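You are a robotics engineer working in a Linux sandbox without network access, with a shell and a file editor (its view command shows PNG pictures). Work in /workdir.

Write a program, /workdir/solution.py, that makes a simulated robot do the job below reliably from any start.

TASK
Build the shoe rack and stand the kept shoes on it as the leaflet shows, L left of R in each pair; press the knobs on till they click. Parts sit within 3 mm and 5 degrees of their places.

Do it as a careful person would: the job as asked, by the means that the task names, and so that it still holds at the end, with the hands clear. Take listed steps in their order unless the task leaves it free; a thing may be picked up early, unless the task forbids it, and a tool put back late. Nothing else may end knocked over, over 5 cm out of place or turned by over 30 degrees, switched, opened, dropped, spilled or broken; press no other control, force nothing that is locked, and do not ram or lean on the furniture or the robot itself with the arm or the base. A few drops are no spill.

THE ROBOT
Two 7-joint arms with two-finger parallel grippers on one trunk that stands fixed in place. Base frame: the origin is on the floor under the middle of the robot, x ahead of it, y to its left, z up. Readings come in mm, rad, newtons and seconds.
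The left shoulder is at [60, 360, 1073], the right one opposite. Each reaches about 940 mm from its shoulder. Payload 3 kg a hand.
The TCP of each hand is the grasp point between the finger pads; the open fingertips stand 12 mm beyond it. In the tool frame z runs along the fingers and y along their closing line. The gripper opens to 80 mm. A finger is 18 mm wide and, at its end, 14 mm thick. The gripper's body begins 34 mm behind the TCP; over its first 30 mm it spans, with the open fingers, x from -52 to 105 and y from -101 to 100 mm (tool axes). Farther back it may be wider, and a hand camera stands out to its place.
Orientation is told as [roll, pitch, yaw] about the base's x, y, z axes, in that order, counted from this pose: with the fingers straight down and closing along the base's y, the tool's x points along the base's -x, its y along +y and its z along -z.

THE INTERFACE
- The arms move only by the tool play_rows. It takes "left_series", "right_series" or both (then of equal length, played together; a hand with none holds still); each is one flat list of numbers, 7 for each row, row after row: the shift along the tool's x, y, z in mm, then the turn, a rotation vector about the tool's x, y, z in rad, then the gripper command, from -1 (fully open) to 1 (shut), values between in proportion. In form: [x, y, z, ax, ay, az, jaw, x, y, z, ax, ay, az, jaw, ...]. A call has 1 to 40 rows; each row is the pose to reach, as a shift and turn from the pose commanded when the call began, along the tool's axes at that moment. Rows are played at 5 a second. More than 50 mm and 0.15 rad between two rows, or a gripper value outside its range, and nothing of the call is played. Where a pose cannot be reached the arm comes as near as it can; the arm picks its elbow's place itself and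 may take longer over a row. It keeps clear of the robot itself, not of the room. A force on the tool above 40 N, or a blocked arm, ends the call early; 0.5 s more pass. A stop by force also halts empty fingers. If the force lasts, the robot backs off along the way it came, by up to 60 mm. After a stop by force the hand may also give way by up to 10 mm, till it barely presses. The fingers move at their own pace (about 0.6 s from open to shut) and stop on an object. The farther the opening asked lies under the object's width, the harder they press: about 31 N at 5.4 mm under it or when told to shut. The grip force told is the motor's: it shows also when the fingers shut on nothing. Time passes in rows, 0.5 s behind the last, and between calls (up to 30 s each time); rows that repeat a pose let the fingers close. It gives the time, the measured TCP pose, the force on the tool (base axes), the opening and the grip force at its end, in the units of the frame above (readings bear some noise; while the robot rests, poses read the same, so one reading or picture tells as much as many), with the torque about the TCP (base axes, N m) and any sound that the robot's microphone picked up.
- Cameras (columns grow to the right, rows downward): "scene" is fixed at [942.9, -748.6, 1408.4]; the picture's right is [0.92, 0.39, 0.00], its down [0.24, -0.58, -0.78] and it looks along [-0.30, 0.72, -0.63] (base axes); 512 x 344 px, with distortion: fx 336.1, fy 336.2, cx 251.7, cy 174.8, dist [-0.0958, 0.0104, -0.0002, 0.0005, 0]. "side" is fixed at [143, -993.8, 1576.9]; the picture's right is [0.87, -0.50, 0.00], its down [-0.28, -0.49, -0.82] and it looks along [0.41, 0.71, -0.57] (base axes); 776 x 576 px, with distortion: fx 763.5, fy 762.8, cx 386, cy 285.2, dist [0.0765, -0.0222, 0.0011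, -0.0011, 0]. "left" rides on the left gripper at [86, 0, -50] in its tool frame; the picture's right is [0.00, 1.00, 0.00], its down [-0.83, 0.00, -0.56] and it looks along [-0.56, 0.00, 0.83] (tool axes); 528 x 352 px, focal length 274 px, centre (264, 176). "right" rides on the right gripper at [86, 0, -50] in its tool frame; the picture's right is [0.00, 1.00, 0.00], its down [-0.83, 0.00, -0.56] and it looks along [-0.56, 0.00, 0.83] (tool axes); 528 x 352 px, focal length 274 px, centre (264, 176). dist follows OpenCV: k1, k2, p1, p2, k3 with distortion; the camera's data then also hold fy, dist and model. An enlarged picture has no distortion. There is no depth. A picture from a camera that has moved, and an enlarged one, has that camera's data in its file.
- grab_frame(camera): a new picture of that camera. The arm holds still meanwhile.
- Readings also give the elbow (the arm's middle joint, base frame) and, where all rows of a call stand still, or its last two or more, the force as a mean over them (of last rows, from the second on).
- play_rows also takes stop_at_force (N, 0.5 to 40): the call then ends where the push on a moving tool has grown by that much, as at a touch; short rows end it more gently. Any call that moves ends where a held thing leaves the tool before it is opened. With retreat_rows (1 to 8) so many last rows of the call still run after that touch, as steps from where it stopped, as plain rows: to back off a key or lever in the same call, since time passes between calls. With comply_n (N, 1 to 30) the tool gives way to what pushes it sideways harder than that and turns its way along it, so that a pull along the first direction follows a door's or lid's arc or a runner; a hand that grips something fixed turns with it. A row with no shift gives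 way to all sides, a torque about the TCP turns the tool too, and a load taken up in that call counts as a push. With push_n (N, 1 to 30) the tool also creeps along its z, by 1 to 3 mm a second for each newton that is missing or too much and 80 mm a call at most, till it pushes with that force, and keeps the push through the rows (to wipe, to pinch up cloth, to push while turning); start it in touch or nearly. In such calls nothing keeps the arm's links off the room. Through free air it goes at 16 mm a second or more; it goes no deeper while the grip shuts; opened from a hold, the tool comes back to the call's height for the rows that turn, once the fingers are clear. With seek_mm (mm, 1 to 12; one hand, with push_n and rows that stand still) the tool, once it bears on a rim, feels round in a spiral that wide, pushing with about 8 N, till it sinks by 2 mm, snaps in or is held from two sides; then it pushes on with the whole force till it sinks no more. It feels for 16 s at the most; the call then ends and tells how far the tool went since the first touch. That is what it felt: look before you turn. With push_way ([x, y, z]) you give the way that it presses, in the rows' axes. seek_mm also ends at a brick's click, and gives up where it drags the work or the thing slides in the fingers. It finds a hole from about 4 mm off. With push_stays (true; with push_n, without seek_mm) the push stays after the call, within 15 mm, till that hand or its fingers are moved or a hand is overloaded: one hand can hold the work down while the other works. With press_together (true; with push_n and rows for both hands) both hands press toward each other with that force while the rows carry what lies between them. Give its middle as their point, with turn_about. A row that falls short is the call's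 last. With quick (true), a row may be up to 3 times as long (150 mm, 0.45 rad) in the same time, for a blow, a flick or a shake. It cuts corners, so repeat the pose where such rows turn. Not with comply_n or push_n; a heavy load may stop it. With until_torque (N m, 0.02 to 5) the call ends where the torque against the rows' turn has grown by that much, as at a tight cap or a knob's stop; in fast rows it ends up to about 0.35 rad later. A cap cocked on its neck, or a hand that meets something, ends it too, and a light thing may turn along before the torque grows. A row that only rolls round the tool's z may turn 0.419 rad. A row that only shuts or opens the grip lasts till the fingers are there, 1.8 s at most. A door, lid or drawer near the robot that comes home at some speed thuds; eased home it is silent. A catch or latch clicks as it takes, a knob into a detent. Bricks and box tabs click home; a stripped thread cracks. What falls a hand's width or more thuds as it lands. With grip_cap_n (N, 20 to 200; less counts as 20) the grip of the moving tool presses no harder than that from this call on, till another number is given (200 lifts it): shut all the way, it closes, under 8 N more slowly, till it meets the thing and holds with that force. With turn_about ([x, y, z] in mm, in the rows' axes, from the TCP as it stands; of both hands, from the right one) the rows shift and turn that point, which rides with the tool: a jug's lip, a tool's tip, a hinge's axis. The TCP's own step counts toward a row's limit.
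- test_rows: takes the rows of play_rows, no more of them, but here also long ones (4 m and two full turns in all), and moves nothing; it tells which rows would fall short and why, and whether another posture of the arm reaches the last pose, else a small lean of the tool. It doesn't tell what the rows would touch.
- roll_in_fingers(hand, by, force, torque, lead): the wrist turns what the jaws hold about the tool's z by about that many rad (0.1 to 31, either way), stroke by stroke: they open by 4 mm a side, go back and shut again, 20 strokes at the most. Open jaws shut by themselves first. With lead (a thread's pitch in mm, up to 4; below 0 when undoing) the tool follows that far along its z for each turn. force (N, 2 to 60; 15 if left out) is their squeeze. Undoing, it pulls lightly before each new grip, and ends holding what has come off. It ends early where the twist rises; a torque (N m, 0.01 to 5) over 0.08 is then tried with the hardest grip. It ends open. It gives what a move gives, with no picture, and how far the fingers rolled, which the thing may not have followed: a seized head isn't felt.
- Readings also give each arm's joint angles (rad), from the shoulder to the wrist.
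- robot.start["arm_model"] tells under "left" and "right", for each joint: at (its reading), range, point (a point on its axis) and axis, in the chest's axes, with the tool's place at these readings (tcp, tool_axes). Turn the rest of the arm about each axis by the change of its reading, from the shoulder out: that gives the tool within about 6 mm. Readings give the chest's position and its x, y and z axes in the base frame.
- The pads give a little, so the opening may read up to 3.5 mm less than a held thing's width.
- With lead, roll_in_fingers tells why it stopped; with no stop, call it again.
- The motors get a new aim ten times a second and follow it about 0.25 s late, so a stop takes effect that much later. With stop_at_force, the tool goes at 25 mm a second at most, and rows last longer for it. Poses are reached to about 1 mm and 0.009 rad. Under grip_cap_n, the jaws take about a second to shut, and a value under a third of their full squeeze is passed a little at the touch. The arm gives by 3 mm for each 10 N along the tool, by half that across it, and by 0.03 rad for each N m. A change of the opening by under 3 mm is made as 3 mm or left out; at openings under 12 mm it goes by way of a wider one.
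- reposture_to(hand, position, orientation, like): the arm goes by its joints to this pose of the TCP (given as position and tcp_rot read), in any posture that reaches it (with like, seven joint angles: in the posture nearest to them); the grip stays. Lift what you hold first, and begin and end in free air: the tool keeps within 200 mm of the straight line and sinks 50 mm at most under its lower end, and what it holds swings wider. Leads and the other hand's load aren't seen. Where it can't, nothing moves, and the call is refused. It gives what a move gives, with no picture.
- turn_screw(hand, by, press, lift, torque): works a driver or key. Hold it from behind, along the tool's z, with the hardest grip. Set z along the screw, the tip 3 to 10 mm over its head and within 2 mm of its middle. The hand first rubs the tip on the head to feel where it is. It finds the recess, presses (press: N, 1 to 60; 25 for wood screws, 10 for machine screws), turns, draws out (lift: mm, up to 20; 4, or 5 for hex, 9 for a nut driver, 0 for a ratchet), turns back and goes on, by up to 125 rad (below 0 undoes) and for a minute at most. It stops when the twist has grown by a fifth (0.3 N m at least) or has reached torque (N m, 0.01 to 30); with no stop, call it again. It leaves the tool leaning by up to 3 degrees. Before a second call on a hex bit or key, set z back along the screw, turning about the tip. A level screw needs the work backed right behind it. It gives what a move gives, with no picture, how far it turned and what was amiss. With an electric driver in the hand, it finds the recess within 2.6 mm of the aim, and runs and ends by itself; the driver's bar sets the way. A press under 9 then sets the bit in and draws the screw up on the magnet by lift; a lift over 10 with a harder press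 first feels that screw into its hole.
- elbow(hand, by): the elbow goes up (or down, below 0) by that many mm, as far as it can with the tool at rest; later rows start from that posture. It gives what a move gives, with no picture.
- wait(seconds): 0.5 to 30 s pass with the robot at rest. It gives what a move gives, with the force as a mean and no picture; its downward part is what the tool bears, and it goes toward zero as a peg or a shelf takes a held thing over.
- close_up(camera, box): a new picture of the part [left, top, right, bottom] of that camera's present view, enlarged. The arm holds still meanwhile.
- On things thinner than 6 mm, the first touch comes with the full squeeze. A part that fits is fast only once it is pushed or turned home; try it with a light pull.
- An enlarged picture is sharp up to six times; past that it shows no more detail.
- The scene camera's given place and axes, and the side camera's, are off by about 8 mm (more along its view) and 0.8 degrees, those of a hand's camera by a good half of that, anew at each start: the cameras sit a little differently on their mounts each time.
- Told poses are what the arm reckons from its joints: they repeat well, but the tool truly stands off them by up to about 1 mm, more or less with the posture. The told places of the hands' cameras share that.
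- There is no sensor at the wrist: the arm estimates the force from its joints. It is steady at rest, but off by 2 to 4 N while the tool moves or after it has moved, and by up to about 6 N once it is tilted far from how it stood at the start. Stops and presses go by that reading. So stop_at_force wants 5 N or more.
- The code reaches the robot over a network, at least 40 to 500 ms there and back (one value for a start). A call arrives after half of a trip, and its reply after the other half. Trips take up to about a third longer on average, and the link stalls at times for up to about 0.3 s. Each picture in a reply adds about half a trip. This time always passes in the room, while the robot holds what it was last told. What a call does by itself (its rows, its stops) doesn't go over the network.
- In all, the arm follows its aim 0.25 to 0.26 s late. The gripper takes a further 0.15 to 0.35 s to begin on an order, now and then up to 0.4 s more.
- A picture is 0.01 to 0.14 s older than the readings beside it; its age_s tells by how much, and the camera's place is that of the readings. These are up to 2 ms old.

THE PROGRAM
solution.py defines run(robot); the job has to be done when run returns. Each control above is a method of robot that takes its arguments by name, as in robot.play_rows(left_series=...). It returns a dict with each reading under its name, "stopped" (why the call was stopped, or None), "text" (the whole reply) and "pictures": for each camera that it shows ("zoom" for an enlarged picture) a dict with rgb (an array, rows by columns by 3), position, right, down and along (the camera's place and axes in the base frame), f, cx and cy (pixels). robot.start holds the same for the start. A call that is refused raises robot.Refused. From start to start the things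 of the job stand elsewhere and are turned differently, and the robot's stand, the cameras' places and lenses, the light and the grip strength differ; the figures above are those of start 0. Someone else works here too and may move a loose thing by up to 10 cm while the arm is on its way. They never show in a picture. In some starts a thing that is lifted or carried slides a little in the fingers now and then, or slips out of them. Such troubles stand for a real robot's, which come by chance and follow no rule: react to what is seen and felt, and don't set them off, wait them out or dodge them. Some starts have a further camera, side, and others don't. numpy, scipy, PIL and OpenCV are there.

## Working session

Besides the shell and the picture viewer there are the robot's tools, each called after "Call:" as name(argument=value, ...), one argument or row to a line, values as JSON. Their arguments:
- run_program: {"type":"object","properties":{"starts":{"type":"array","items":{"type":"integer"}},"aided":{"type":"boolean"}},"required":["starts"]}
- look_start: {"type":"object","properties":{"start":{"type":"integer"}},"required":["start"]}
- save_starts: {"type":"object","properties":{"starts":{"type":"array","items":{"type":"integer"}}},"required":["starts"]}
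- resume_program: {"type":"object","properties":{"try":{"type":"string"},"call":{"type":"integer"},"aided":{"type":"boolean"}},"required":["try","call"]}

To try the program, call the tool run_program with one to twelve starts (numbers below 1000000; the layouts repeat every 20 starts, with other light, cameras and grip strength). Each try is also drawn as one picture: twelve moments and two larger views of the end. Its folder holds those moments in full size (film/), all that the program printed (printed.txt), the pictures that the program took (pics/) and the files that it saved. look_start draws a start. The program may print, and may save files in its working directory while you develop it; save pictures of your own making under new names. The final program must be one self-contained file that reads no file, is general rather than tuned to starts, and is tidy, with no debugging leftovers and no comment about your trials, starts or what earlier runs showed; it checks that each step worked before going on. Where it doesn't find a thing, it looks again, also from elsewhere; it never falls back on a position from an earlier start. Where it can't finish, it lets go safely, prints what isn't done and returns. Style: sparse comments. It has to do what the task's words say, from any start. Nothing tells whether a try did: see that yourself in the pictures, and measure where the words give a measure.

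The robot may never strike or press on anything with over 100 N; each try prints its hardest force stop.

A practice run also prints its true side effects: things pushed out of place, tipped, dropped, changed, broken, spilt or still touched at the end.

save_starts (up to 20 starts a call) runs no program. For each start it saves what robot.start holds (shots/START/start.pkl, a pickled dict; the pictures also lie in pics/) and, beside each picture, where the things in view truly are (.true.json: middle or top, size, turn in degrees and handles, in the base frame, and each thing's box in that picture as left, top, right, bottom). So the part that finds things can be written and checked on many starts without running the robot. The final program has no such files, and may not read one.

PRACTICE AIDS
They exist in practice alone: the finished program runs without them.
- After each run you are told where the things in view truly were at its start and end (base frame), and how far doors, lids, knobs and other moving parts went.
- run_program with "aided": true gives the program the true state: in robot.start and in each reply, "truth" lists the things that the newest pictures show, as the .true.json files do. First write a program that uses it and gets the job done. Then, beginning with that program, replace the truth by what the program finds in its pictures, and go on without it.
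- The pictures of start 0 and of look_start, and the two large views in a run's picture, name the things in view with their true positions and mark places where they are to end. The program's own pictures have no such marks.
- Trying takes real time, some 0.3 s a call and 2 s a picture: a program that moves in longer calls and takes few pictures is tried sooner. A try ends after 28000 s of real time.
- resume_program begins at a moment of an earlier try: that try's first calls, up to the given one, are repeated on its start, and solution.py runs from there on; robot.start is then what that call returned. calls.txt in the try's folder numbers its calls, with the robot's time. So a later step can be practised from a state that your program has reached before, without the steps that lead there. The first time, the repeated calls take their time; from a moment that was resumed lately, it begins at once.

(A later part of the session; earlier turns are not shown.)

```bash
cd /workdir && cat src/1core.py
```

```text
"""Builds the toddler shoe rack and stands the shoes on it, in the leaflet's order.

Lengths are in mm and poses are 4 x 4 matrices in the base frame.
"""
import collections
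import copy
import functools
import itertools

import cv2
import numpy as np
from numpy.linalg import inv, norm
from scipy.ndimage import map_coordinates
from scipy.optimize import least_squares
from scipy.spatial import KDTree
from scipy.spatial.transform import Rotation

TABLE = 740.0
OPEN = 80.0


# ---------------------------------------------------------------- geometry

def rigid(at=(0, 0, 0), turn=(0, 0, 0)):
    pose = np.eye(4)
    pose[:3, :3] = cv2.Rodrigues(np.array(turn, float))[0]
    pose[:3, 3] = at
    return pose


def shift(x=0.0, y=0.0, z=0.0):
    return rigid((x, y, z))


def turn(roll=0.0, pitch=0.0, yaw=0.0):
    pose = np.eye(4)
    pose[:3, :3] = Rotation.from_euler("xyz", [roll, pitch, yaw], degrees=True).as_matrix()
    return pose


def put(pose, points):
    return np.asarray(points, float) @ pose[:3, :3].T + pose[:3, 3]


def at(pose):
    return pose[:3, 3].copy()


def moved_to(pose, place):
    return rigid(np.asarray(place) - at(pose)) @ pose


def at_height(pose, z):
    return shift(z=z - pose[2, 3]) @ pose


def rotvec(pose):
    return Rotation.from_matrix(pose[:3, :3]).as_rotvec()


def heading(pose):
    return np.degrees(np.arctan2(pose[1, 0] - pose[0, 1], pose[0, 0] + pose[1, 1]))


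def lean(pose):
    return np.degrees(np.arccos(np.clip(pose[2, 2], -1, 1)))


def level(pose):
    return moved_to(turn(yaw=heading(pose)), at(pose))


def wrap(degrees, middle=0.0):
    return (degrees - middle + 180) % 360 - 180 + middle


def apart(a, b):
    """Distance and angle (degrees) between two poses."""
    return norm(at(a) - at(b)), np.degrees(norm(rotvec(inv(a) @ b)))


def corners(xs, ys, zs):
    return np.array(list(itertools.product(xs, ys, zs)), float)


def ring(radius, z, count=24):
    a = np.linspace(0, 2 * np.pi, count, endpoint=False)
    return np.c_[radius * np.cos(a), radius * np.sin(a), np.full(count, float(z))]


DOWN = turn(pitch=180)
MOUNT = shift(86, 0, -50) @ turn(pitch=-34.26) @ turn(yaw=90)


def hand(place, yaw=0.0, pitch=0.0, roll=0.0):
    return rigid(place) @ turn(roll, pitch, yaw) @ DOWN


# ---------------------------------------------------------------- pictures

def fill(shape, groups):
    """Mask of the convex hulls of groups of pixels."""
    mask = np.zeros(shape, np.uint8)
    for pixels in groups:
        cv2.fillConvexPoly(mask, cv2.convexHull(np.int32(np.clip(pixels, -9000, 9000).round())), 1)
    return mask


class View:
    """A picture of a hand camera, with the pose of its tool."""

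    def __init__(self, picture, mount, width):
        told = np.eye(4)
        axes = np.transpose([picture["right"], picture["down"], picture["along"]])
        told[:3, :3] = Rotation.from_matrix(axes).as_matrix()
        told[:3, 3] = picture["position"]
        self.tool = told @ inv(MOUNT)
        self.camera = self.tool @ mount
        self.inverse = inv(self.camera)
        self.width = width
        self.f = picture["f"]
        self.centre = np.array([picture["cx"], picture["cy"]]) - 0.5
        self.rgb = cv2.GaussianBlur(np.asarray(picture["rgb"], np.float32), (0, 0), 0.7)
        self.grey = self.rgb.mean(2)
        self.size = np.array(self.grey.shape[::-1])
        self.scene = {}
        self.images = {}

    def scale(self, place):
        """Pixels to the millimetre at a place."""
        return self.f / max(put(self.inverse, place)[2], 60.0)

    def pixels(self, points):
        seen = put(self.inverse, points)
        return self.f * seen[..., :2] / np.maximum(seen[..., 2:], 1.0) + self.centre

    def on_plane(self, pixels, z):
        flat = (np.asarray(pixels, float) - self.centre) / self.f
        rays = flat @ self.camera[:3, :2].T + self.camera[:3, 2]
        return at(self.camera) + rays * (z - self.camera[2, 3]) / np.minimum(rays[..., 2:], -0.02)

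    def inside(self, pixels, margin=3):
        return ((pixels > margin) & (pixels < self.size - 1 - margin)).all(-1)

    def cover(self, solids):
        """Mask of what convex solids, each given by its corners, cover."""
        return fill(self.grey.shape, map(self.pixels, solids))

    def fingers(self):
        solids = []
        for side in (1, -1):
            y = side * (self.width / 2 + np.array([-1.0, 15.5, 7.0, 17.0, 18.0, 29.0]))
            solids.append(corners((-10, 10), y[:2], (-6, 12.5)))
            solids.append(np.r_[corners((-10, 10), y[2:4], [-4]), corners((-12, 12), y[4:], [-19])])
            solids.append(corners((-12, 12), y[4:], (-19, -36)))
        return cv2.dilate(self.cover(put(self.tool, solid) for solid in solids), np.ones((7, 7), np.uint8))

    def shows(self, pixels):
        return self.inside(pixels, 5) & (sample(self.fingers, pixels) == 0)


def sample(image, pixels):
    return map_coordinates(image, np.moveaxis(pixels[..., ::-1], -1, 0), order=1, mode="nearest")


def edge(start, end, brighter, count, signed=1):
    """Points on a straight edge: place, direction, the way to its brighter side, and if that is sure."""
    places = np.linspace(start, end, count)
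    along = (places[-1] - places[0]) / norm(places[-1] - places[0])
    return np.c_[places, np.tile([*along, *brighter, signed], (count, 1))]


def circle(radius, z):
    """Edge points round something darker than its surroundings."""
    return np.c_[ring(radius, z, 32), np.roll(ring(1, 0, 32), 8, 0), ring(1, 0, 32), np.ones(32)]


def across(view, pose, edges):
    """For each edge point, the direction in the picture that leads over the edge to its brighter side."""
    here = view.pixels(put(pose, edges[:, :3]))
    along = view.pixels(put(pose, edges[:, :3] + 0.1 * edges[:, 3:6])) - here
    normal = along[:, ::-1] * [1, -1] / (norm(along, axis=1, keepdims=True) + 1e-9)
    brighter = view.pixels(put(pose, edges[:, :3] + 0.1 * edges[:, 6:9])) - here
    return normal * np.sign((brighter * normal).sum(1, keepdims=True))


def find_edges(view, image, pose, edges, reach, contrast):
    """The strongest rise near each edge point: the points that have one, its pixels, the normals."""
    here, normal = view.pixels(put(pose, edges[:, :3])), across(view, pose, edges)
    along = normal[:, ::-1] * [1, -1]
    offsets = np.arange(-reach - 1.5, reach + 1.51, 0.5)
    line = here[:, None] + offsets[:, None] * normal[:, None]
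    profile = sum(sample(image, line + k * along[:, None]) for k in (-1, 0, 1)) / 3
    step = (profile[:, 4:] + profile[:, 3:-1] - profile[:, 1:-3] - profile[:, :-4]) / 3
    step = np.where(edges[:, 9:] > 0, step, abs(step))
    best = step.argmax(1)
    k = best.clip(1, step.shape[1] - 2)
    a, b, c = (step[np.arange(len(k)), k + d] for d in (-1, 0, 1))
    offset = offsets[k + 2] + 0.25 * (a - c) / np.minimum(a - 2 * b + c, -1e-6)
    found = here + offset[:, None] * normal
    good = (best == k) & (b > contrast) & view.inside(found)
    return edges[good, :3], found[good], normal[good]


def edge_misfit(view, pose, match):
    points, found, normal = match
    return ((view.pixels(put(pose, points)) - found) * normal).sum(1)


def adjust(pose, misfit, scale, prior, spread):
    """The pose that makes a misfit small, outliers apart, and keeps near a prior (mm, degrees)."""
    spread = np.r_[spread[:3], np.radians(spread[3:])]
    change = inv(prior) @ pose

    def trial(x):
        return prior @ rigid(x[:3] * spread[:3], x[3:] * spread[3:])

    def cost(x):
        r = misfit(trial(x)) / scale
        return np.r_[np.sign(r) * np.sqrt(np.log1p(r * r)), x]

    start = np.r_[at(change), rotvec(change)] / spread
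    return trial(start + least_squares(lambda x: cost(start + x), np.zeros(6), max_nfev=15).x)


def pad_edges(width):
    """The outlines of the black finger pads, in the tool frame."""
    edges = []
    for side in (1, -1):
        inner, front, top = side * (width / 2 + np.array([2.0, 9.42, 8.03]))
        edges += [edge((8.74, front, -4.2), (8.74, front, 9.5), (0, side, 0), 30),
                  edge((7.3, top, -5.08), (-7.3, top, -5.08), (0, side, 0), 25),
                  edge((8.17, inner, 11.0), (8.17, top, 11.0), (0, 0, 1), 10),
                  edge((-9.49, inner, -4.35), (-9.49, top - side, -4.35), (-1, 0, 0), 10),
                  edge((8.17, inner, -4.35), (8.17, top - side, -4.35), (0, 0, 1), 10, signed=0)]
    return np.vstack(edges)


def rough_mount(view):
    """Where the camera sits, to a millimetre or two, from the dark pads on the white fingers."""
    half = view.width / 2
    dark = np.r_[corners([8.7], half + np.array([3, 8.2]), (-3, 1, 5, 9.5)),
                 corners((-7, -2, 4), half + np.array([3, 6.8]), [-4.8])]
    light = np.r_[corners([8.7], half + np.array([10.6, 12.6]), (-3, 1, 5, 9)),
                  corners((-7, -2, 4), [half + 9.5], [-5.5])]
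    steps = np.arange(-18, 18.1, 1.0)
    offsets = corners(steps, steps, steps)

    def shade(points):
        both = np.r_[points, points * [1, -1, 1]]
        return np.log(8 + sample(view.grey, view.pixels(put(view.tool, both - offsets[:, None]))))

    pads = shade(dark)
    score = shade(light).mean(1) - pads.mean(1) - 0.5 * pads.std(1)
    return rigid(offsets[score.argmax()]) @ inv(view.tool) @ view.camera


def fit_mount(views, mount):
    def tool(view, trial):
        return view.camera @ inv(trial)

    prior = moved_to(MOUNT, at(mount))
    for reach in (16, 8, 4, 3):
        matches = [find_edges(v, v.grey, tool(v, mount), pad_edges(v.width), reach, 1.5) for v in views]

        def misfit(trial):
            return np.concatenate([edge_misfit(v, tool(v, trial), m) for v, m in zip(views, matches)])

        mount = adjust(mount, misfit, reach / 8, prior, (3, 3, 3, 0.3, 0.3, 0.3))
    shown = sum(v.inside(v.pixels(put(tool(v, mount), pad_edges(v.width)[:, :3]))).sum() for v in views)
    return mount, (abs(misfit(mount)) < 0.7).sum() / max(shown, 100)


# ---------------------------------------------------------------- arms

class Trouble(Exception):
    """A step did not go as it should."""


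class Arm:
    def __init__(self, robot, name):
        self.robot, self.name = robot, name
        self.side = 1 if name == "left" else -1
        self.reply = robot.start
        self.shoulder = np.add(robot.start["chest position"], robot.start["arm_model"][name]["point"][0])
        self.mount = MOUNT
        self.opening = OPEN
        self.aim = self.pose
        self.aim_readings = 1

    def read(self, what):
        return np.array(self.reply[f"{self.name}_{what}"], float)

    @property
    def pose(self):
        return rigid(self.read("position")) @ turn(*np.degrees(self.read("tcp_rot"))) @ DOWN

    @property
    def width(self):
        return float(self.read("gripper_width"))

    def bearing(self, place):
        return np.degrees(np.arctan2(place[1] - self.shoulder[1], place[0] - self.shoulder[0]))

    def twist(self, pose):
        """How far the last joint stands from the middle of its range, in degrees."""
        return wrap(heading(pose @ DOWN) - self.bearing(at(pose)) + 45 * self.side)

    def stretch(self, pose):
        """Distance from the shoulder to the wrist."""
        x, y, z = put(inv(pose), self.shoulder)
        return np.hypot(np.hypot(x, y) - 88, z + 207)

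    def within_reach(self, pose):
        """The pose, shifted along the arm if it lies too far out or too near."""
        out = (at(pose) - self.shoulder) * [1, 1, 0]
        by = max(330 - norm(out), 0) - 1.1 * max(self.stretch(pose) - 708, 0)
        return rigid(by * out / norm(out)) @ pose

    def between(self, a, b, pace):
        """Poses from a to b, eased at both ends, turning the way that the wrist can."""
        yaws = [self.twist(p) + self.bearing(at(p)) - 45 * self.side for p in (a, b)]
        tilts = [rotvec(turn(yaw=-y) @ p @ DOWN) for y, p in zip(yaws, (a, b))]
        angle = np.radians(abs(yaws[1] - yaws[0])) + norm(tilts[1] - tilts[0])
        count = int(max(norm(at(b) - at(a)) / pace, angle / 0.11)) + 1
        steps = np.r_[0.3, 0.7, np.ones(count - 1), 0.6, 0.2] if count > 1 and pace > 8 else np.ones(count)
        return [rigid(at(a) + s * (at(b) - at(a))) @ turn(yaw=yaws[0] + s * (yaws[1] - yaws[0]))
                @ rigid(turn=tilts[0] + s * (tilts[1] - tilts[0])) @ DOWN
                for s in np.cumsum(steps) / steps.sum()]

    def series(self, poses):
        steps = [inv(self.aim) @ pose for pose in poses]
        rows = [[*at(step), *rotvec(step), 1 - 2 * self.opening / OPEN] for step in steps]
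        return {f"{self.name}_series": np.round(rows, 5).ravel().tolist()}

    def play(self, poses, **options):
        """Moves through the poses; returns why it was stopped, if it was."""
        while poses:
            count = 1
            while count < min(40, len(poses)) and apart(self.aim, poses[count])[1] < 125:
                count += 1
            self.reply = self.robot.play_rows(**self.series(poses[:count]), **options)
            self.follow(poses[count - 1], self.reply["stopped"] or "push_n" in options or "comply_n" in options)
            if self.reply["stopped"]:
                return self.reply["stopped"]
            poses = poses[count:]
        return None

    def follow(self, aim, anew):
        """Keeps track of the commanded pose, about which the reached poses scatter."""
        distance, angle = apart(aim, self.pose)
        self.aim_readings = 1 if anew or distance > 3 or angle > 1.5 else min(self.aim_readings + 1, 8)
        error = inv(aim) @ self.pose
        self.aim = aim @ rigid(at(error) / self.aim_readings, rotvec(error) / self.aim_readings)

    def route(self, goals, pace):
        poses = [self.aim]
        for goal in goals:
            if apart(poses[-1], goal)[1] < 0.12:
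                goal = moved_to(poses[-1], at(goal))
            poses += self.between(poses[-1], goal, pace)
        return poses[1:]

    def go(self, *goals, pace=45.0, opening=None):
        if opening is not None:
            self.opening = opening
        poses = self.route(goals, pace)
        stopped = self.play(poses + poses[-1:] * 2)
        distance, angle = apart(self.pose, goals[-1])
        if stopped or distance > 6 or angle > 3:
            raise Trouble(stopped or f"the {self.name} arm fell short")

    def feel(self, goal, force=6.0, pace=3.0):
        """Moves slowly to a goal; tells whether it touched something on the way."""
        return bool(self.play(self.route([goal], pace), stop_at_force=force))

    def jaws(self, opening):
        self.opening = float(np.clip(opening, 0, OPEN))
        self.play([self.aim] * 5)

    def can_reach(self, *goals):
        poses = self.route(goals, 400.0)
        poses = poses[::-1][::len(poses) // 40 + 1][::-1]
        return "would fall short" not in self.robot.test_rows(**self.series(poses))["text"]

    def look(self, points=None, margin=0.12):
        """A picture, enlarged round the points if any are given."""
        if points is None:
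            picture = self.robot.grab_frame(camera=self.name)["pictures"][self.name]
            return View(picture, self.mount, self.width)
        whole = self.robot.start["pictures"][self.name]
        size = np.array(whole["rgb"].shape[1::-1], float)
        seen = put(inv(self.pose @ self.mount), points)
        pixels = whole["f"] * seen[:, :2] / np.maximum(seen[:, 2:], 1.0) + [whole["cx"], whole["cy"]]
        low, high = pixels.min(0).clip(0, size), pixels.max(0).clip(0, size)
        half = size / 2 * np.clip(((high - low) / size).max() * (1 + 2 * margin), 1 / 6, 1)
        middle = np.clip((low + high) / 2, half, size - half)
        box = np.r_[middle - half, middle + half].round().tolist()
        return View(self.robot.close_up(camera=self.name, box=box)["pictures"]["zoom"], self.mount, self.width)

    def calibrate(self):
        """Finds how the camera sits on the hand, from the fingers that it sees."""
        self.mount = rough_mount(self.look())
        pad = corners((-11, 11), (38, 56), (-8, 14))
        views = [self.look(put(self.pose, pad * [1, side, 1]), 0.05) for side in (1, -1)]
        self.jaws(14)
        views.append(self.look(put(self.pose, corners((-11, 11), (-22, 22), (-8, 14))), 0.05))
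        self.jaws(OPEN)
        self.mount, share = fit_mount(views, self.mount)
        return share > 0.5
```

```bash
cd /workdir && cat src/2see.py
```

```text
# ---------------------------------------------------------------- things

# How far a fit may stray from what is expected: mm along x, y, z and degrees about them
RESTING = (20, 20, 0.3, 0.1, 0.1, 15)

# Where the fingers take a thing, in which directions, what they then read and how far the tool may lean
Grip = collections.namedtuple("Grip", "place yaws width pitches", defaults=[(0, -7, -14, -20, 10)])


def box(xs, ys, zs):
    return np.sort(np.transpose([xs, ys, zs]).astype(float), axis=0)


def peaks(score, radius, count):
    """Indices of the highest separate maxima."""
    score = score.copy()
    for _ in range(count):
        i, j = np.unravel_index(score.argmax(), score.shape)
        yield i, j
        score[max(i - radius, 0):i + radius, max(j - radius, 0):j + radius] = -np.inf


class Thing:
    """A part or a shoe, with the pose in which it was last seen.

    It looks the same when turned by one of its spins, and sinks by its entry when it is fitted.
    """
    contrast, least_share = 0.025, 0.7
    spins, entry = [0], 0.0

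    def __init__(self):
        self.pose = None

    def __str__(self):
        return self.kind

    def bounds(self):
        return corners(*zip(np.min(self.boxes, (0, 1)), np.max(self.boxes, (0, 1))))

    def surface(self):
        return np.vstack([corners(*(np.linspace(a, b, int((b - a) / 14) + 2) for a, b in solid.T))
                          for solid in self.boxes])

    def hides(self, pose, eye, points):
        eye, points = put(inv(pose), eye), put(inv(pose), points)
        length = norm(points - eye, axis=1)
        rays = (points - eye + 1e-7) / length[:, None]
        times = (np.array(self.boxes)[:, :, None] - eye) / rays
        enter, leave = times.min(1).max(-1), times.max(1).min(-1)
        return ((enter < leave) & (leave > 0) & (enter < length - 4)).any(0)

    def gap(self, pose, points):
        """Its distance from the nearest of the points, or from the table."""
        solids, local = np.array(self.boxes), put(inv(pose), points)
        local = local[((local > self.bounds[0] - 30) & (local < self.bounds[-1] + 30)).all(1)]
        outside = np.maximum(solids[:, :1] - local, local - solids[:, 1:]).max(-1)
        lowest = (solids * pose[2, :3]).min(1).sum(1).min() + pose[2, 3]
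        return min(outside.min(initial=30), lowest - TABLE - 4)

    def image(self, view):
        """The picture, worked so that this kind of thing stands out."""
        if self.kind not in view.images:
            view.images[self.kind] = self.enhance(view)
        return view.images[self.kind]

    def measure(self, views, pose, spread=RESTING):
        return fit(pose, {self: np.eye(4)}, views, spread)

    def holds(self):
        """The poses of a tool that holds it, in its own frame, each with its width and its drawback."""
        for rank, grip in enumerate(self.grips):
            for spin, yaw, pitch in itertools.product(self.spins, grip.yaws, grip.pitches):
                yield turn(yaw=spin) @ hand(grip.place, yaw, pitch), grip.width, 25 * rank + abs(pitch)


class Hand(Thing):
    """A gripper with its camera, in the tool frame."""

    def __init__(self, opening):
        super().__init__()
        self.boxes = [box((-22, 22), (-101, 101), (-100, -34)), box((-52, -21), (-25, 25), (-90, -40)),
                      box((72, 113), (-25, 25), (-80, -36)), box((20, 90), (-10, 10), (-105, -55)),
                      box((-55, 50), (-55, 55), (-200, -90))]
        for side, (inner, outer, z) in itertools.product((1, -1), (
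                (0, 15, (2, 12)), (0, 17, (-5, 2)), (8, 20, (-9, -5)), (10, 23, (-13, -9)), (12, 28, (-34, -13)))):
            self.boxes.append(box((-9, 9), side * (opening / 2 + np.array([inner, outer])), z))

    def comes_down(self, pose, points, room):
        """Whether it can come straight down to a pose and keep that far from the points."""
        return all(self.gap(shift(z=z) @ pose, points) > room + z / 30 for z in range(0, 200, 25))


class Frame(Thing):
    """A slatted frame; the origin is the middle of its top and y runs along the slats."""
    CORNERS = np.array([(68, -147, 0), (68, 147, 0), (-68, -147, 0), (-68, 147, 0)], float)
    SLATS = -13.2
    contrast, floor = 0.06, TABLE
    boxes = [box((-83, 83), (-159, 159), (-22, -14.2)),
             *(box((74 * s, 83 * s), (-159, 159), (-22, -0.5)) for s in (1, -1)),
             *(box((-83, 83), (134 * s, 159 * s), (-22, -0.5)) for s in (1, -1))]

    def enhance(self, view):
        return np.log(view.grey + 30)

    def gaps(self):
        return np.vstack([edge((s * x, -127, self.SLATS), (s * x, 127, self.SLATS), (s * way, 0, 0), 24)
                          for s in (1, -1) for x, way in ((12, -1), (17, 1), (41, -1), (46, 1))])

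    def edges(self, view, pose):
        return np.vstack([self.gaps, *(self.hole + np.r_[corner, np.zeros(7)] for corner in self.CORNERS)])

    def guesses(self, view, floor):
        step, z = 3.0, floor + self.height
        origin = view.on_plane(view.centre, z) - [480, 480, 9]
        cells = np.arange(320) * step
        pixels = view.pixels(origin + np.stack([*np.meshgrid(cells, cells, indexing="ij"), np.zeros((320, 320))], -1))
        flat = sample(self.image(view), pixels)
        dark = np.minimum(cv2.morphologyEx(flat, cv2.MORPH_BLACKHAT, np.ones((7, 7))), 0.6) * view.shows(pixels)
        x, y = abs(np.mgrid[-62:63, -62:63] * step)
        pattern = (abs(abs(x - 29) - 14.5) < 3) * (y < 134) + 3.0 * (np.hypot(x - 68, y - 147) < 7)
        within = (x < 80) & (y < 157)
        pattern = np.float32(within * (pattern - pattern[within].mean()))
        yaws = np.arange(-90, 90, 2.5)
        scores = np.array([cv2.filter2D(dark, -1, cv2.warpAffine(
            pattern, cv2.getRotationMatrix2D((62, 62), yaw, 1), (125, 125))) for yaw in yaws])
        for i, j in peaks(scores.max(0), 45, 3):
            yield shift(origin[0] + i * step, origin[1] + j * step, z) @ turn(yaw=yaws[scores[:, i, j].argmax()])


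class Base(Frame):
    kind, height = "base", 34.0
    hole = np.vstack([edge((*(6.4 * u + 4 * u[::-1]), -1.2), (*(6.4 * u - 4 * u[::-1]), -1.2), (*u, 0), 8)
                      for u in np.array([(1, 0), (0, 1), (-1, 0), (0, -1)])])


class Shelf(Frame):
    kind, height = "shelf", 22.0
    grips, spins, entry = [Grip((-79, 0, 1), [-90], 10.0)], [0, 180], 32.5
    hole = circle(5.85, -0.5)


class Post(Thing):
    """The origin is at the shoulder over the square tenon; z runs up to the round dowel."""
    kind, contrast, floor = "post", 0.015, TABLE + 22
    grips, spins, entry = [Grip((0, 0, 107), [0], 17.5)], range(0, 360, 90), 16.0
    BODY, TIP = 105.0, 137.5
    boxes = [box((-6, 6), (-6, 6), (-16, 0)), box((-9, 9), (-9, 9), (0, BODY)), box((-5, 5), (-5, 5), (BODY, TIP))]

    def enhance(self, view):
        return view.rgb.min(2) / (view.rgb[..., 0] + 30)

    def edges(self, view, pose):
        """The foot of the dowel and the outline of the white body, whose edges are rounded."""
        eye, axes, rounding = put(inv(pose), at(view.camera)), np.eye(3), 1.0
        half = np.array([9, 9, self.BODY / 2]) - rounding
        foot = circle(5.0, self.BODY)
        edges = [foot[(foot[:, :2] @ eye[:2] > 2.5 * norm(eye[:2])) & (eye[2] > self.BODY + 20)]]
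        for k, a, b in itertools.product(range(3), (1, -1), (1, -1)):
            first, second = a * axes[k - 1], b * axes[k - 2]
            middle = half * (first + second) + [0, 0, self.BODY / 2]
            out = np.cross(axes[k], middle - eye)
            out *= np.sign(out @ (first + second)) / norm(out)
            if min(out @ first, out @ second) >= 0:
                middle, span = middle + rounding * out, axes[k] * (half - 1.5)
                edges.append(edge(middle - span, middle + span, -out, 24 if k == 2 else 10))
        return np.vstack(edges)

    def guesses(self, view, floor):
        cells = np.arange(-330, 331, 3.0)
        feet = view.on_plane(view.centre, floor) + corners(cells, cells, [0])
        aside = np.cross(feet - at(view.camera), [0, 0, 1])
        aside *= 18 / (norm(aside, axis=1, keepdims=True) + 1e-9)

        def pale(heights, offset=0.0):
            return np.array([sample(self.image(view), view.pixels(feet + offset + [0, 0, z])) for z in heights])

        heights = np.linspace(0, 90, 7)
        body = pale(heights)
        score = np.minimum(body - np.maximum(pale(heights, aside), pale(heights, -aside)), 0.15).mean(0)
        score += 0.5 * np.minimum(body.min(0) - pale((116, 124, 132)).max(0), 0.15)
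        score[~view.shows(view.pixels(feet)) | ~view.shows(view.pixels(feet + [0, 0, 125]))] = -1
        for i, j in peaks(score.reshape(len(cells), -1), 8, 6):
            if score[i * len(cells) + j] > 0.05:
                yield rigid(feet[i * len(cells) + j])


class Coloured(Thing):
    """A thing known by its colour and by its shape, which is a stack of rings."""
    floor = TABLE + 4
    # hue, how far it may stray, least saturation, and the mix of red, green and blue that shows the outline best
    COLOURS = {"boot": (263, 32, 0.28, (0.0, -1.1, 1.0)), "strap shoe": (1, 11, 0.42, (1.0, -1.4, 0.3)),
               "trainer": (26, 12, 0.56, (1.0, -1.2, 0.0)), "knob": (138, 35, 0.22, (-1.0, 2.0, -1.0))}

    def enhance(self, view):
        return view.rgb @ np.float32(self.COLOURS[self.kind][3]) / (cv2.GaussianBlur(view.grey, (0, 0), 8) + 40)

    def mask(self, view):
        hue, stray, least, _ = self.COLOURS[self.kind]
        h, s, v = cv2.split(cv2.cvtColor(view.rgb / 255, cv2.COLOR_RGB2HSV))
        strong = np.clip((s * v / (v + 0.02) - least) / 0.1 + 0.5, 0, 1)
        return np.float32(strong * (abs(wrap(h - hue)) < stray) * (1 - view.fingers))

    def silhouette(self, view, pose):
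        world = put(pose, self.rings)
        return view.cover(np.r_[a, b] for a, b in zip(world, world[1:]))

    def edges(self, view, pose):
        seen = put(view.inverse @ pose, self.rings)
        flat = seen[..., :2] / np.maximum(seen[..., 2:], 10)
        low, zoom = flat.min((0, 1)), 400 / np.ptp(flat, axis=(0, 1)).max()
        cells = (flat - low) * zoom
        mask = fill((401, 401), np.concatenate([cells[1:], cells[:-1]], 1))
        outline = max(cv2.findContours(mask, cv2.RETR_EXTERNAL, cv2.CHAIN_APPROX_NONE)[0], key=len)[:, 0]
        along = (np.roll(outline, -6, 0) - np.roll(outline, 6, 0))[::12] / 12
        outline = outline[::12]
        depth = seen.reshape(-1, 3)[KDTree(cells.reshape(-1, 2)).query(outline)[1], 2:]
        back = inv(pose) @ view.camera
        ones = np.ones(len(outline))
        return np.c_[put(back, np.c_[outline / zoom + low, ones] * depth), along @ back[:3, :2].T,
                     along[:, ::-1] * [1, -1] @ back[:3, :2].T, ones]

    def pattern(self, view, pose):
        return self.silhouette(view, pose)

    def guesses(self, view, floor):
        mask = self.mask(view)
        middle = self.bounds.mean(0)
        size = np.ptp(self.bounds, axis=0)[1] * view.scale(view.on_plane(view.centre, floor))
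        for _ in range(self.tries):
            _, density, _, pixel = cv2.minMaxLoc(cv2.GaussianBlur(mask, (0, 0), size / 3))
            if density < 0.25:
                break
            place = view.on_plane(pixel, floor + middle[2]) - [0, 0, middle[2]]
            fits = [self.slide(view, mask, rigid(place) @ turn(yaw=yaw)) for yaw in self.yaws]
            score, pose = self.slide(view, mask, max(fits, key=lambda fit: fit[0])[1])
            if score > 0.4:
                yield pose
                mask *= 1 - cv2.dilate(self.silhouette(view, pose), np.ones((5, 5), np.uint8))
            else:
                cv2.circle(mask, pixel, int(size / 2), 0, -1)

    def slide(self, view, mask, pose):
        """Shifts the pose to where the thing best covers a mask."""
        middle = put(pose, self.bounds.mean(0))
        pixel, scale = view.pixels(middle), view.scale(middle)
        shape = self.pattern(view, pose)
        band = cv2.dilate(shape, np.ones((3, 3), np.uint8), iterations=int(6 * scale) + 1)
        if shape.sum() < 30:
            return 0.0, pose
        x, y, w, h = cv2.boundingRect(band)
        play = int(0.4 * np.ptp(self.bounds) * scale)
        near = np.pad(mask, play)[y:y + h + 2 * play, x:x + w + 2 * play]
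        weights = np.float32(2.0 * shape - band)[y:y + h, x:x + w] / int(shape.sum())
        _, score, _, corner = cv2.minMaxLoc(cv2.matchTemplate(np.float32(near), weights, cv2.TM_CCORR))
        return score, rigid(view.on_plane(pixel + corner - play, middle[2]) - middle) @ pose


class Knob(Coloured):
    """The origin is the middle of its underside."""
    kind, yaws, tries = "knob", [0], 8
    grips, spins, entry = [Grip((0, 0, 20), [0], 23.5)], range(0, 360, 30), 10.0
    boxes = [box((-11.5, 11.5), (-11.5, 11.5), (0, 25))]
    rings = np.array([ring(r, z, 72) for r, z in
                      ((11.2, 0), (11.2, 4), (11.2, 8), (11.2, 12), (12.1, 14.5), (12.1, 17.5),
                       (11.6, 20.2), (10.4, 22.3), (8.0, 23.9), (4.3, 24.8))])


class Shoe(Coloured):
    """The origin is the middle of the sole, the toe lies along x; side is 1 for L and -1 for R."""
    yaws, tries, least_share = range(0, 360, 15), 4, 0.5
    GRIPS = {"boot": [Grip((-33, 0, 80), [90, -90], 48.0)],
             "strap shoe": [Grip((-25, 0, 38), [0, 180], 37.0), Grip((-59.5, 0, 38), [90, -90], 10.5, (0, -7))],
             "trainer": [Grip((-27, 0, 42), [0, 180], 36.0), Grip((-59.2, 0, 47), [90, -90], 10.5, (0, -7))]}
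    LETTERS = [[(6, 4), (6, 29), (24, 29)],
               [(5, 30), (5, 5), (18, 5), (22, 8), (22, 14), (18, 18), (5, 18), (16, 18), (23, 30)]]
    # Slices of a left upper: height, heel end, toe end, half width at either end, bend, roundness, rise of the ends
    SLICES = {
        "boot": [(11.5, -64.3, 63.7, 20.1, 27.6, 3.5, 0.44, 2.0),
                 (18.9, -63.4, 64.5, 20.1, 27.0, 3.6, 0.59, 1.4),
                 (27.2, -62.8, 61.3, 20.5, 21.8, 3.1, 0.64, -0.5),
                 (35.6, -63.7, 34.7, 21.4, 16.8, 0.2, 0.59, -1.5),
                 (46.7, -62.9, 11.7, 20.2, 17.3, -2.2, 0.81, -1.6),
                 (59.7, -61.6, -3.2, 19.9, 19.5, -2.7, 0.95, -0.6),
                 (73.1, -61.4, -8.5, 19.7, 19.9, -3.3, 0.98, -0.0),
                 (76.9, -63.7, -8.2, 22.6, 24.9, -4.2, 0.97, 0.2),
                 (80.0, -62.2, -6.9, 21.3, 23.1, -3.7, 0.94, 0.6)],
        "strap shoe": [(9.0, -65.1, 64.5, 18.8, 25.7, 3.9, 0.48, 3.6),
                       (17.1, -63.6, 63.2, 18.5, 28.4, 3.1, 0.78, 3.4),
                       (24.9, -62.9, 52.1, 17.8, 24.6, 1.3, 0.75, 0.6),
                       (31.2, -63.0, 27.4, 17.8, 18.8, -1.5, 0.67, 1.3),
                       (39.5, -63.7, 1.6, 17.3, 19.4, -4.8, 0.47, 5.3)],
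        "trainer": [(11.2, -65.0, 64.3, 17.6, 24.8, 3.4, 0.47, 5.5),
                    (19.9, -64.0, 63.1, 16.8, 23.4, 3.5, 0.54, 3.0),
                    (27.0, -63.6, 52.7, 17.4, 19.9, 1.4, 0.63, -0.2),
                    (35.5, -64.3, 27.4, 18.5, 15.6, -0.8, 0.55, -0.5),
                    (46.4, -62.8, 2.2, 17.3, 20.1, -4.1, 0.46, 8.7)],
    }

    def __init__(self, kind, side=0):
        super().__init__()
        self.kind, self.side = kind, side
        self.grips = self.GRIPS[kind]
        collar = self.rings[-1].max(0)
        self.boxes = [box((-66, 0), (-collar[1], collar[1]), (0, collar[2])), box((0, 66), (-26, 26), (0, 33))]

    def __str__(self):
        return f"{self.kind} {'L' if self.side > 0 else 'R'}"

    @property
    def rings(self):
        slices = np.array(self.SLICES[self.kind])
        steps = np.arange(0, len(slices) - 0.99, 1 / 3)
        z, heel, toe, back, front, bend, power, rise = (
            np.interp(steps, np.arange(len(slices)), column)[:, None] for column in slices.T)
        a = np.linspace(0, 2 * np.pi, 120, endpoint=False) + 0.02
        s = np.sign(np.cos(a)) * abs(np.cos(a)) ** power
        t = (s + 1) / 2
        y = (back + (front - back) * t * t * (3 - 2 * t)) * np.sin(a) - self.side * bend * t ** 3
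        return np.stack([heel + (toe - heel) * t, y, z + rise * s ** 4], -1)

    def surface(self):
        rings = self.rings[::3, ::4]
        return np.r_[rings[0] * [1.04, 1.04, 0], rings.reshape(-1, 3)]

    def pattern(self, view, pose):
        collar = self.rings[-1]
        bare = [0.8 * collar + 0.2 * collar.mean(0)]
        if self.kind == "trainer":
            bare.append(np.r_[corners([10], (-13, 13), [48]), corners([32], (-9, 9), [37])])
        return self.silhouette(view, pose) & (1 - view.cover(put(pose, points) for points in bare))

    def read_tag(self, view, pose):
        """How much more the letter on the heel looks like an L than an R; 0 where none is seen."""
        y, z = np.meshgrid(np.arange(11, -11, -0.5), np.arange(40, 16, -0.5))
        pixels = view.pixels(put(pose, np.stack([0 * y - 66.5, y, z], -1)))
        eye = put(inv(pose), at(view.camera)) - [-66.5, 0, 28]
        if eye[0] > -0.3 * norm(eye) or not view.shows(pixels).all():
            return 0.0
        scores = []
        for stroke in self.LETTERS:
            letter = cv2.polylines(np.ones((34, 28), np.float32), [np.int32(stroke)], False, 0, 2)
            scores.append(cv2.matchTemplate(sample(view.rgb[..., 1], pixels), cv2.GaussianBlur(letter, (0, 0), 1),
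                                            cv2.TM_CCOEFF_NORMED).max())
        return scores[0] - scores[1] if max(scores) > 0.6 else 0.0

    def measure(self, views, pose, spread=RESTING):
        """Also settles which foot it is for, by its shape and its tag."""
        fits = {}
        for self.side in (1, -1):
            fits[self.side] = super().measure(views, pose, spread)
        best = max(fits.values(), key=lambda result: result[1])[0]
        self.side = 1 if fits[1][1] - fits[-1][1] + sum(self.read_tag(view, best) for view in views) > 0 else -1
        return fits[self.side]


def fit(prior, parts, views, spread, reach=8.0):
    """Fits things that move as one, each given with its place in a frame, to pictures.

    Returns the frame's pose and the share of the edges in sight that were found there.
    """
    pose = prior
    for reach in (reach, 0.7 * reach, 0.3 * reach, 1.2):
        matches, shown = [], 0
        for view, (thing, offset) in itertools.product(views, parts.items()):
            edges = thing.edges(view, pose @ offset)
            edges = edges[view.shows(view.pixels(put(pose @ offset, edges[:, :3])))]
            for other, place in {**view.scene, **{part: pose @ parts[part] for part in parts}}.items():
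                if len(edges) and (other is not thing or isinstance(thing, Frame)):
                    edges = edges[~other.hides(place, at(view.camera), put(pose @ offset, edges[:, :3]))]
            if len(edges):
                scale = view.scale(put(pose @ offset, edges[:, :3].mean(0)))
                found = find_edges(view, thing.image(view), pose @ offset, edges,
                                   max(reach * scale, 2.5), thing.contrast)
                matches.append((view, offset, found, np.clip(scale, 1.0, 4.0)))
                shown += len(edges)
        if sum(len(found[0]) for _, _, found, _ in matches) < 10:
            return prior, 0.0

        def misfit(trial):
            return np.concatenate([edge_misfit(view, trial @ offset, found) / scale
                                   for view, offset, found, scale in matches])

        pose = adjust(pose, misfit, reach / 3, prior, spread)
    return pose, np.clip(2 - abs(misfit(pose)), 0, 1).sum() / shown
```

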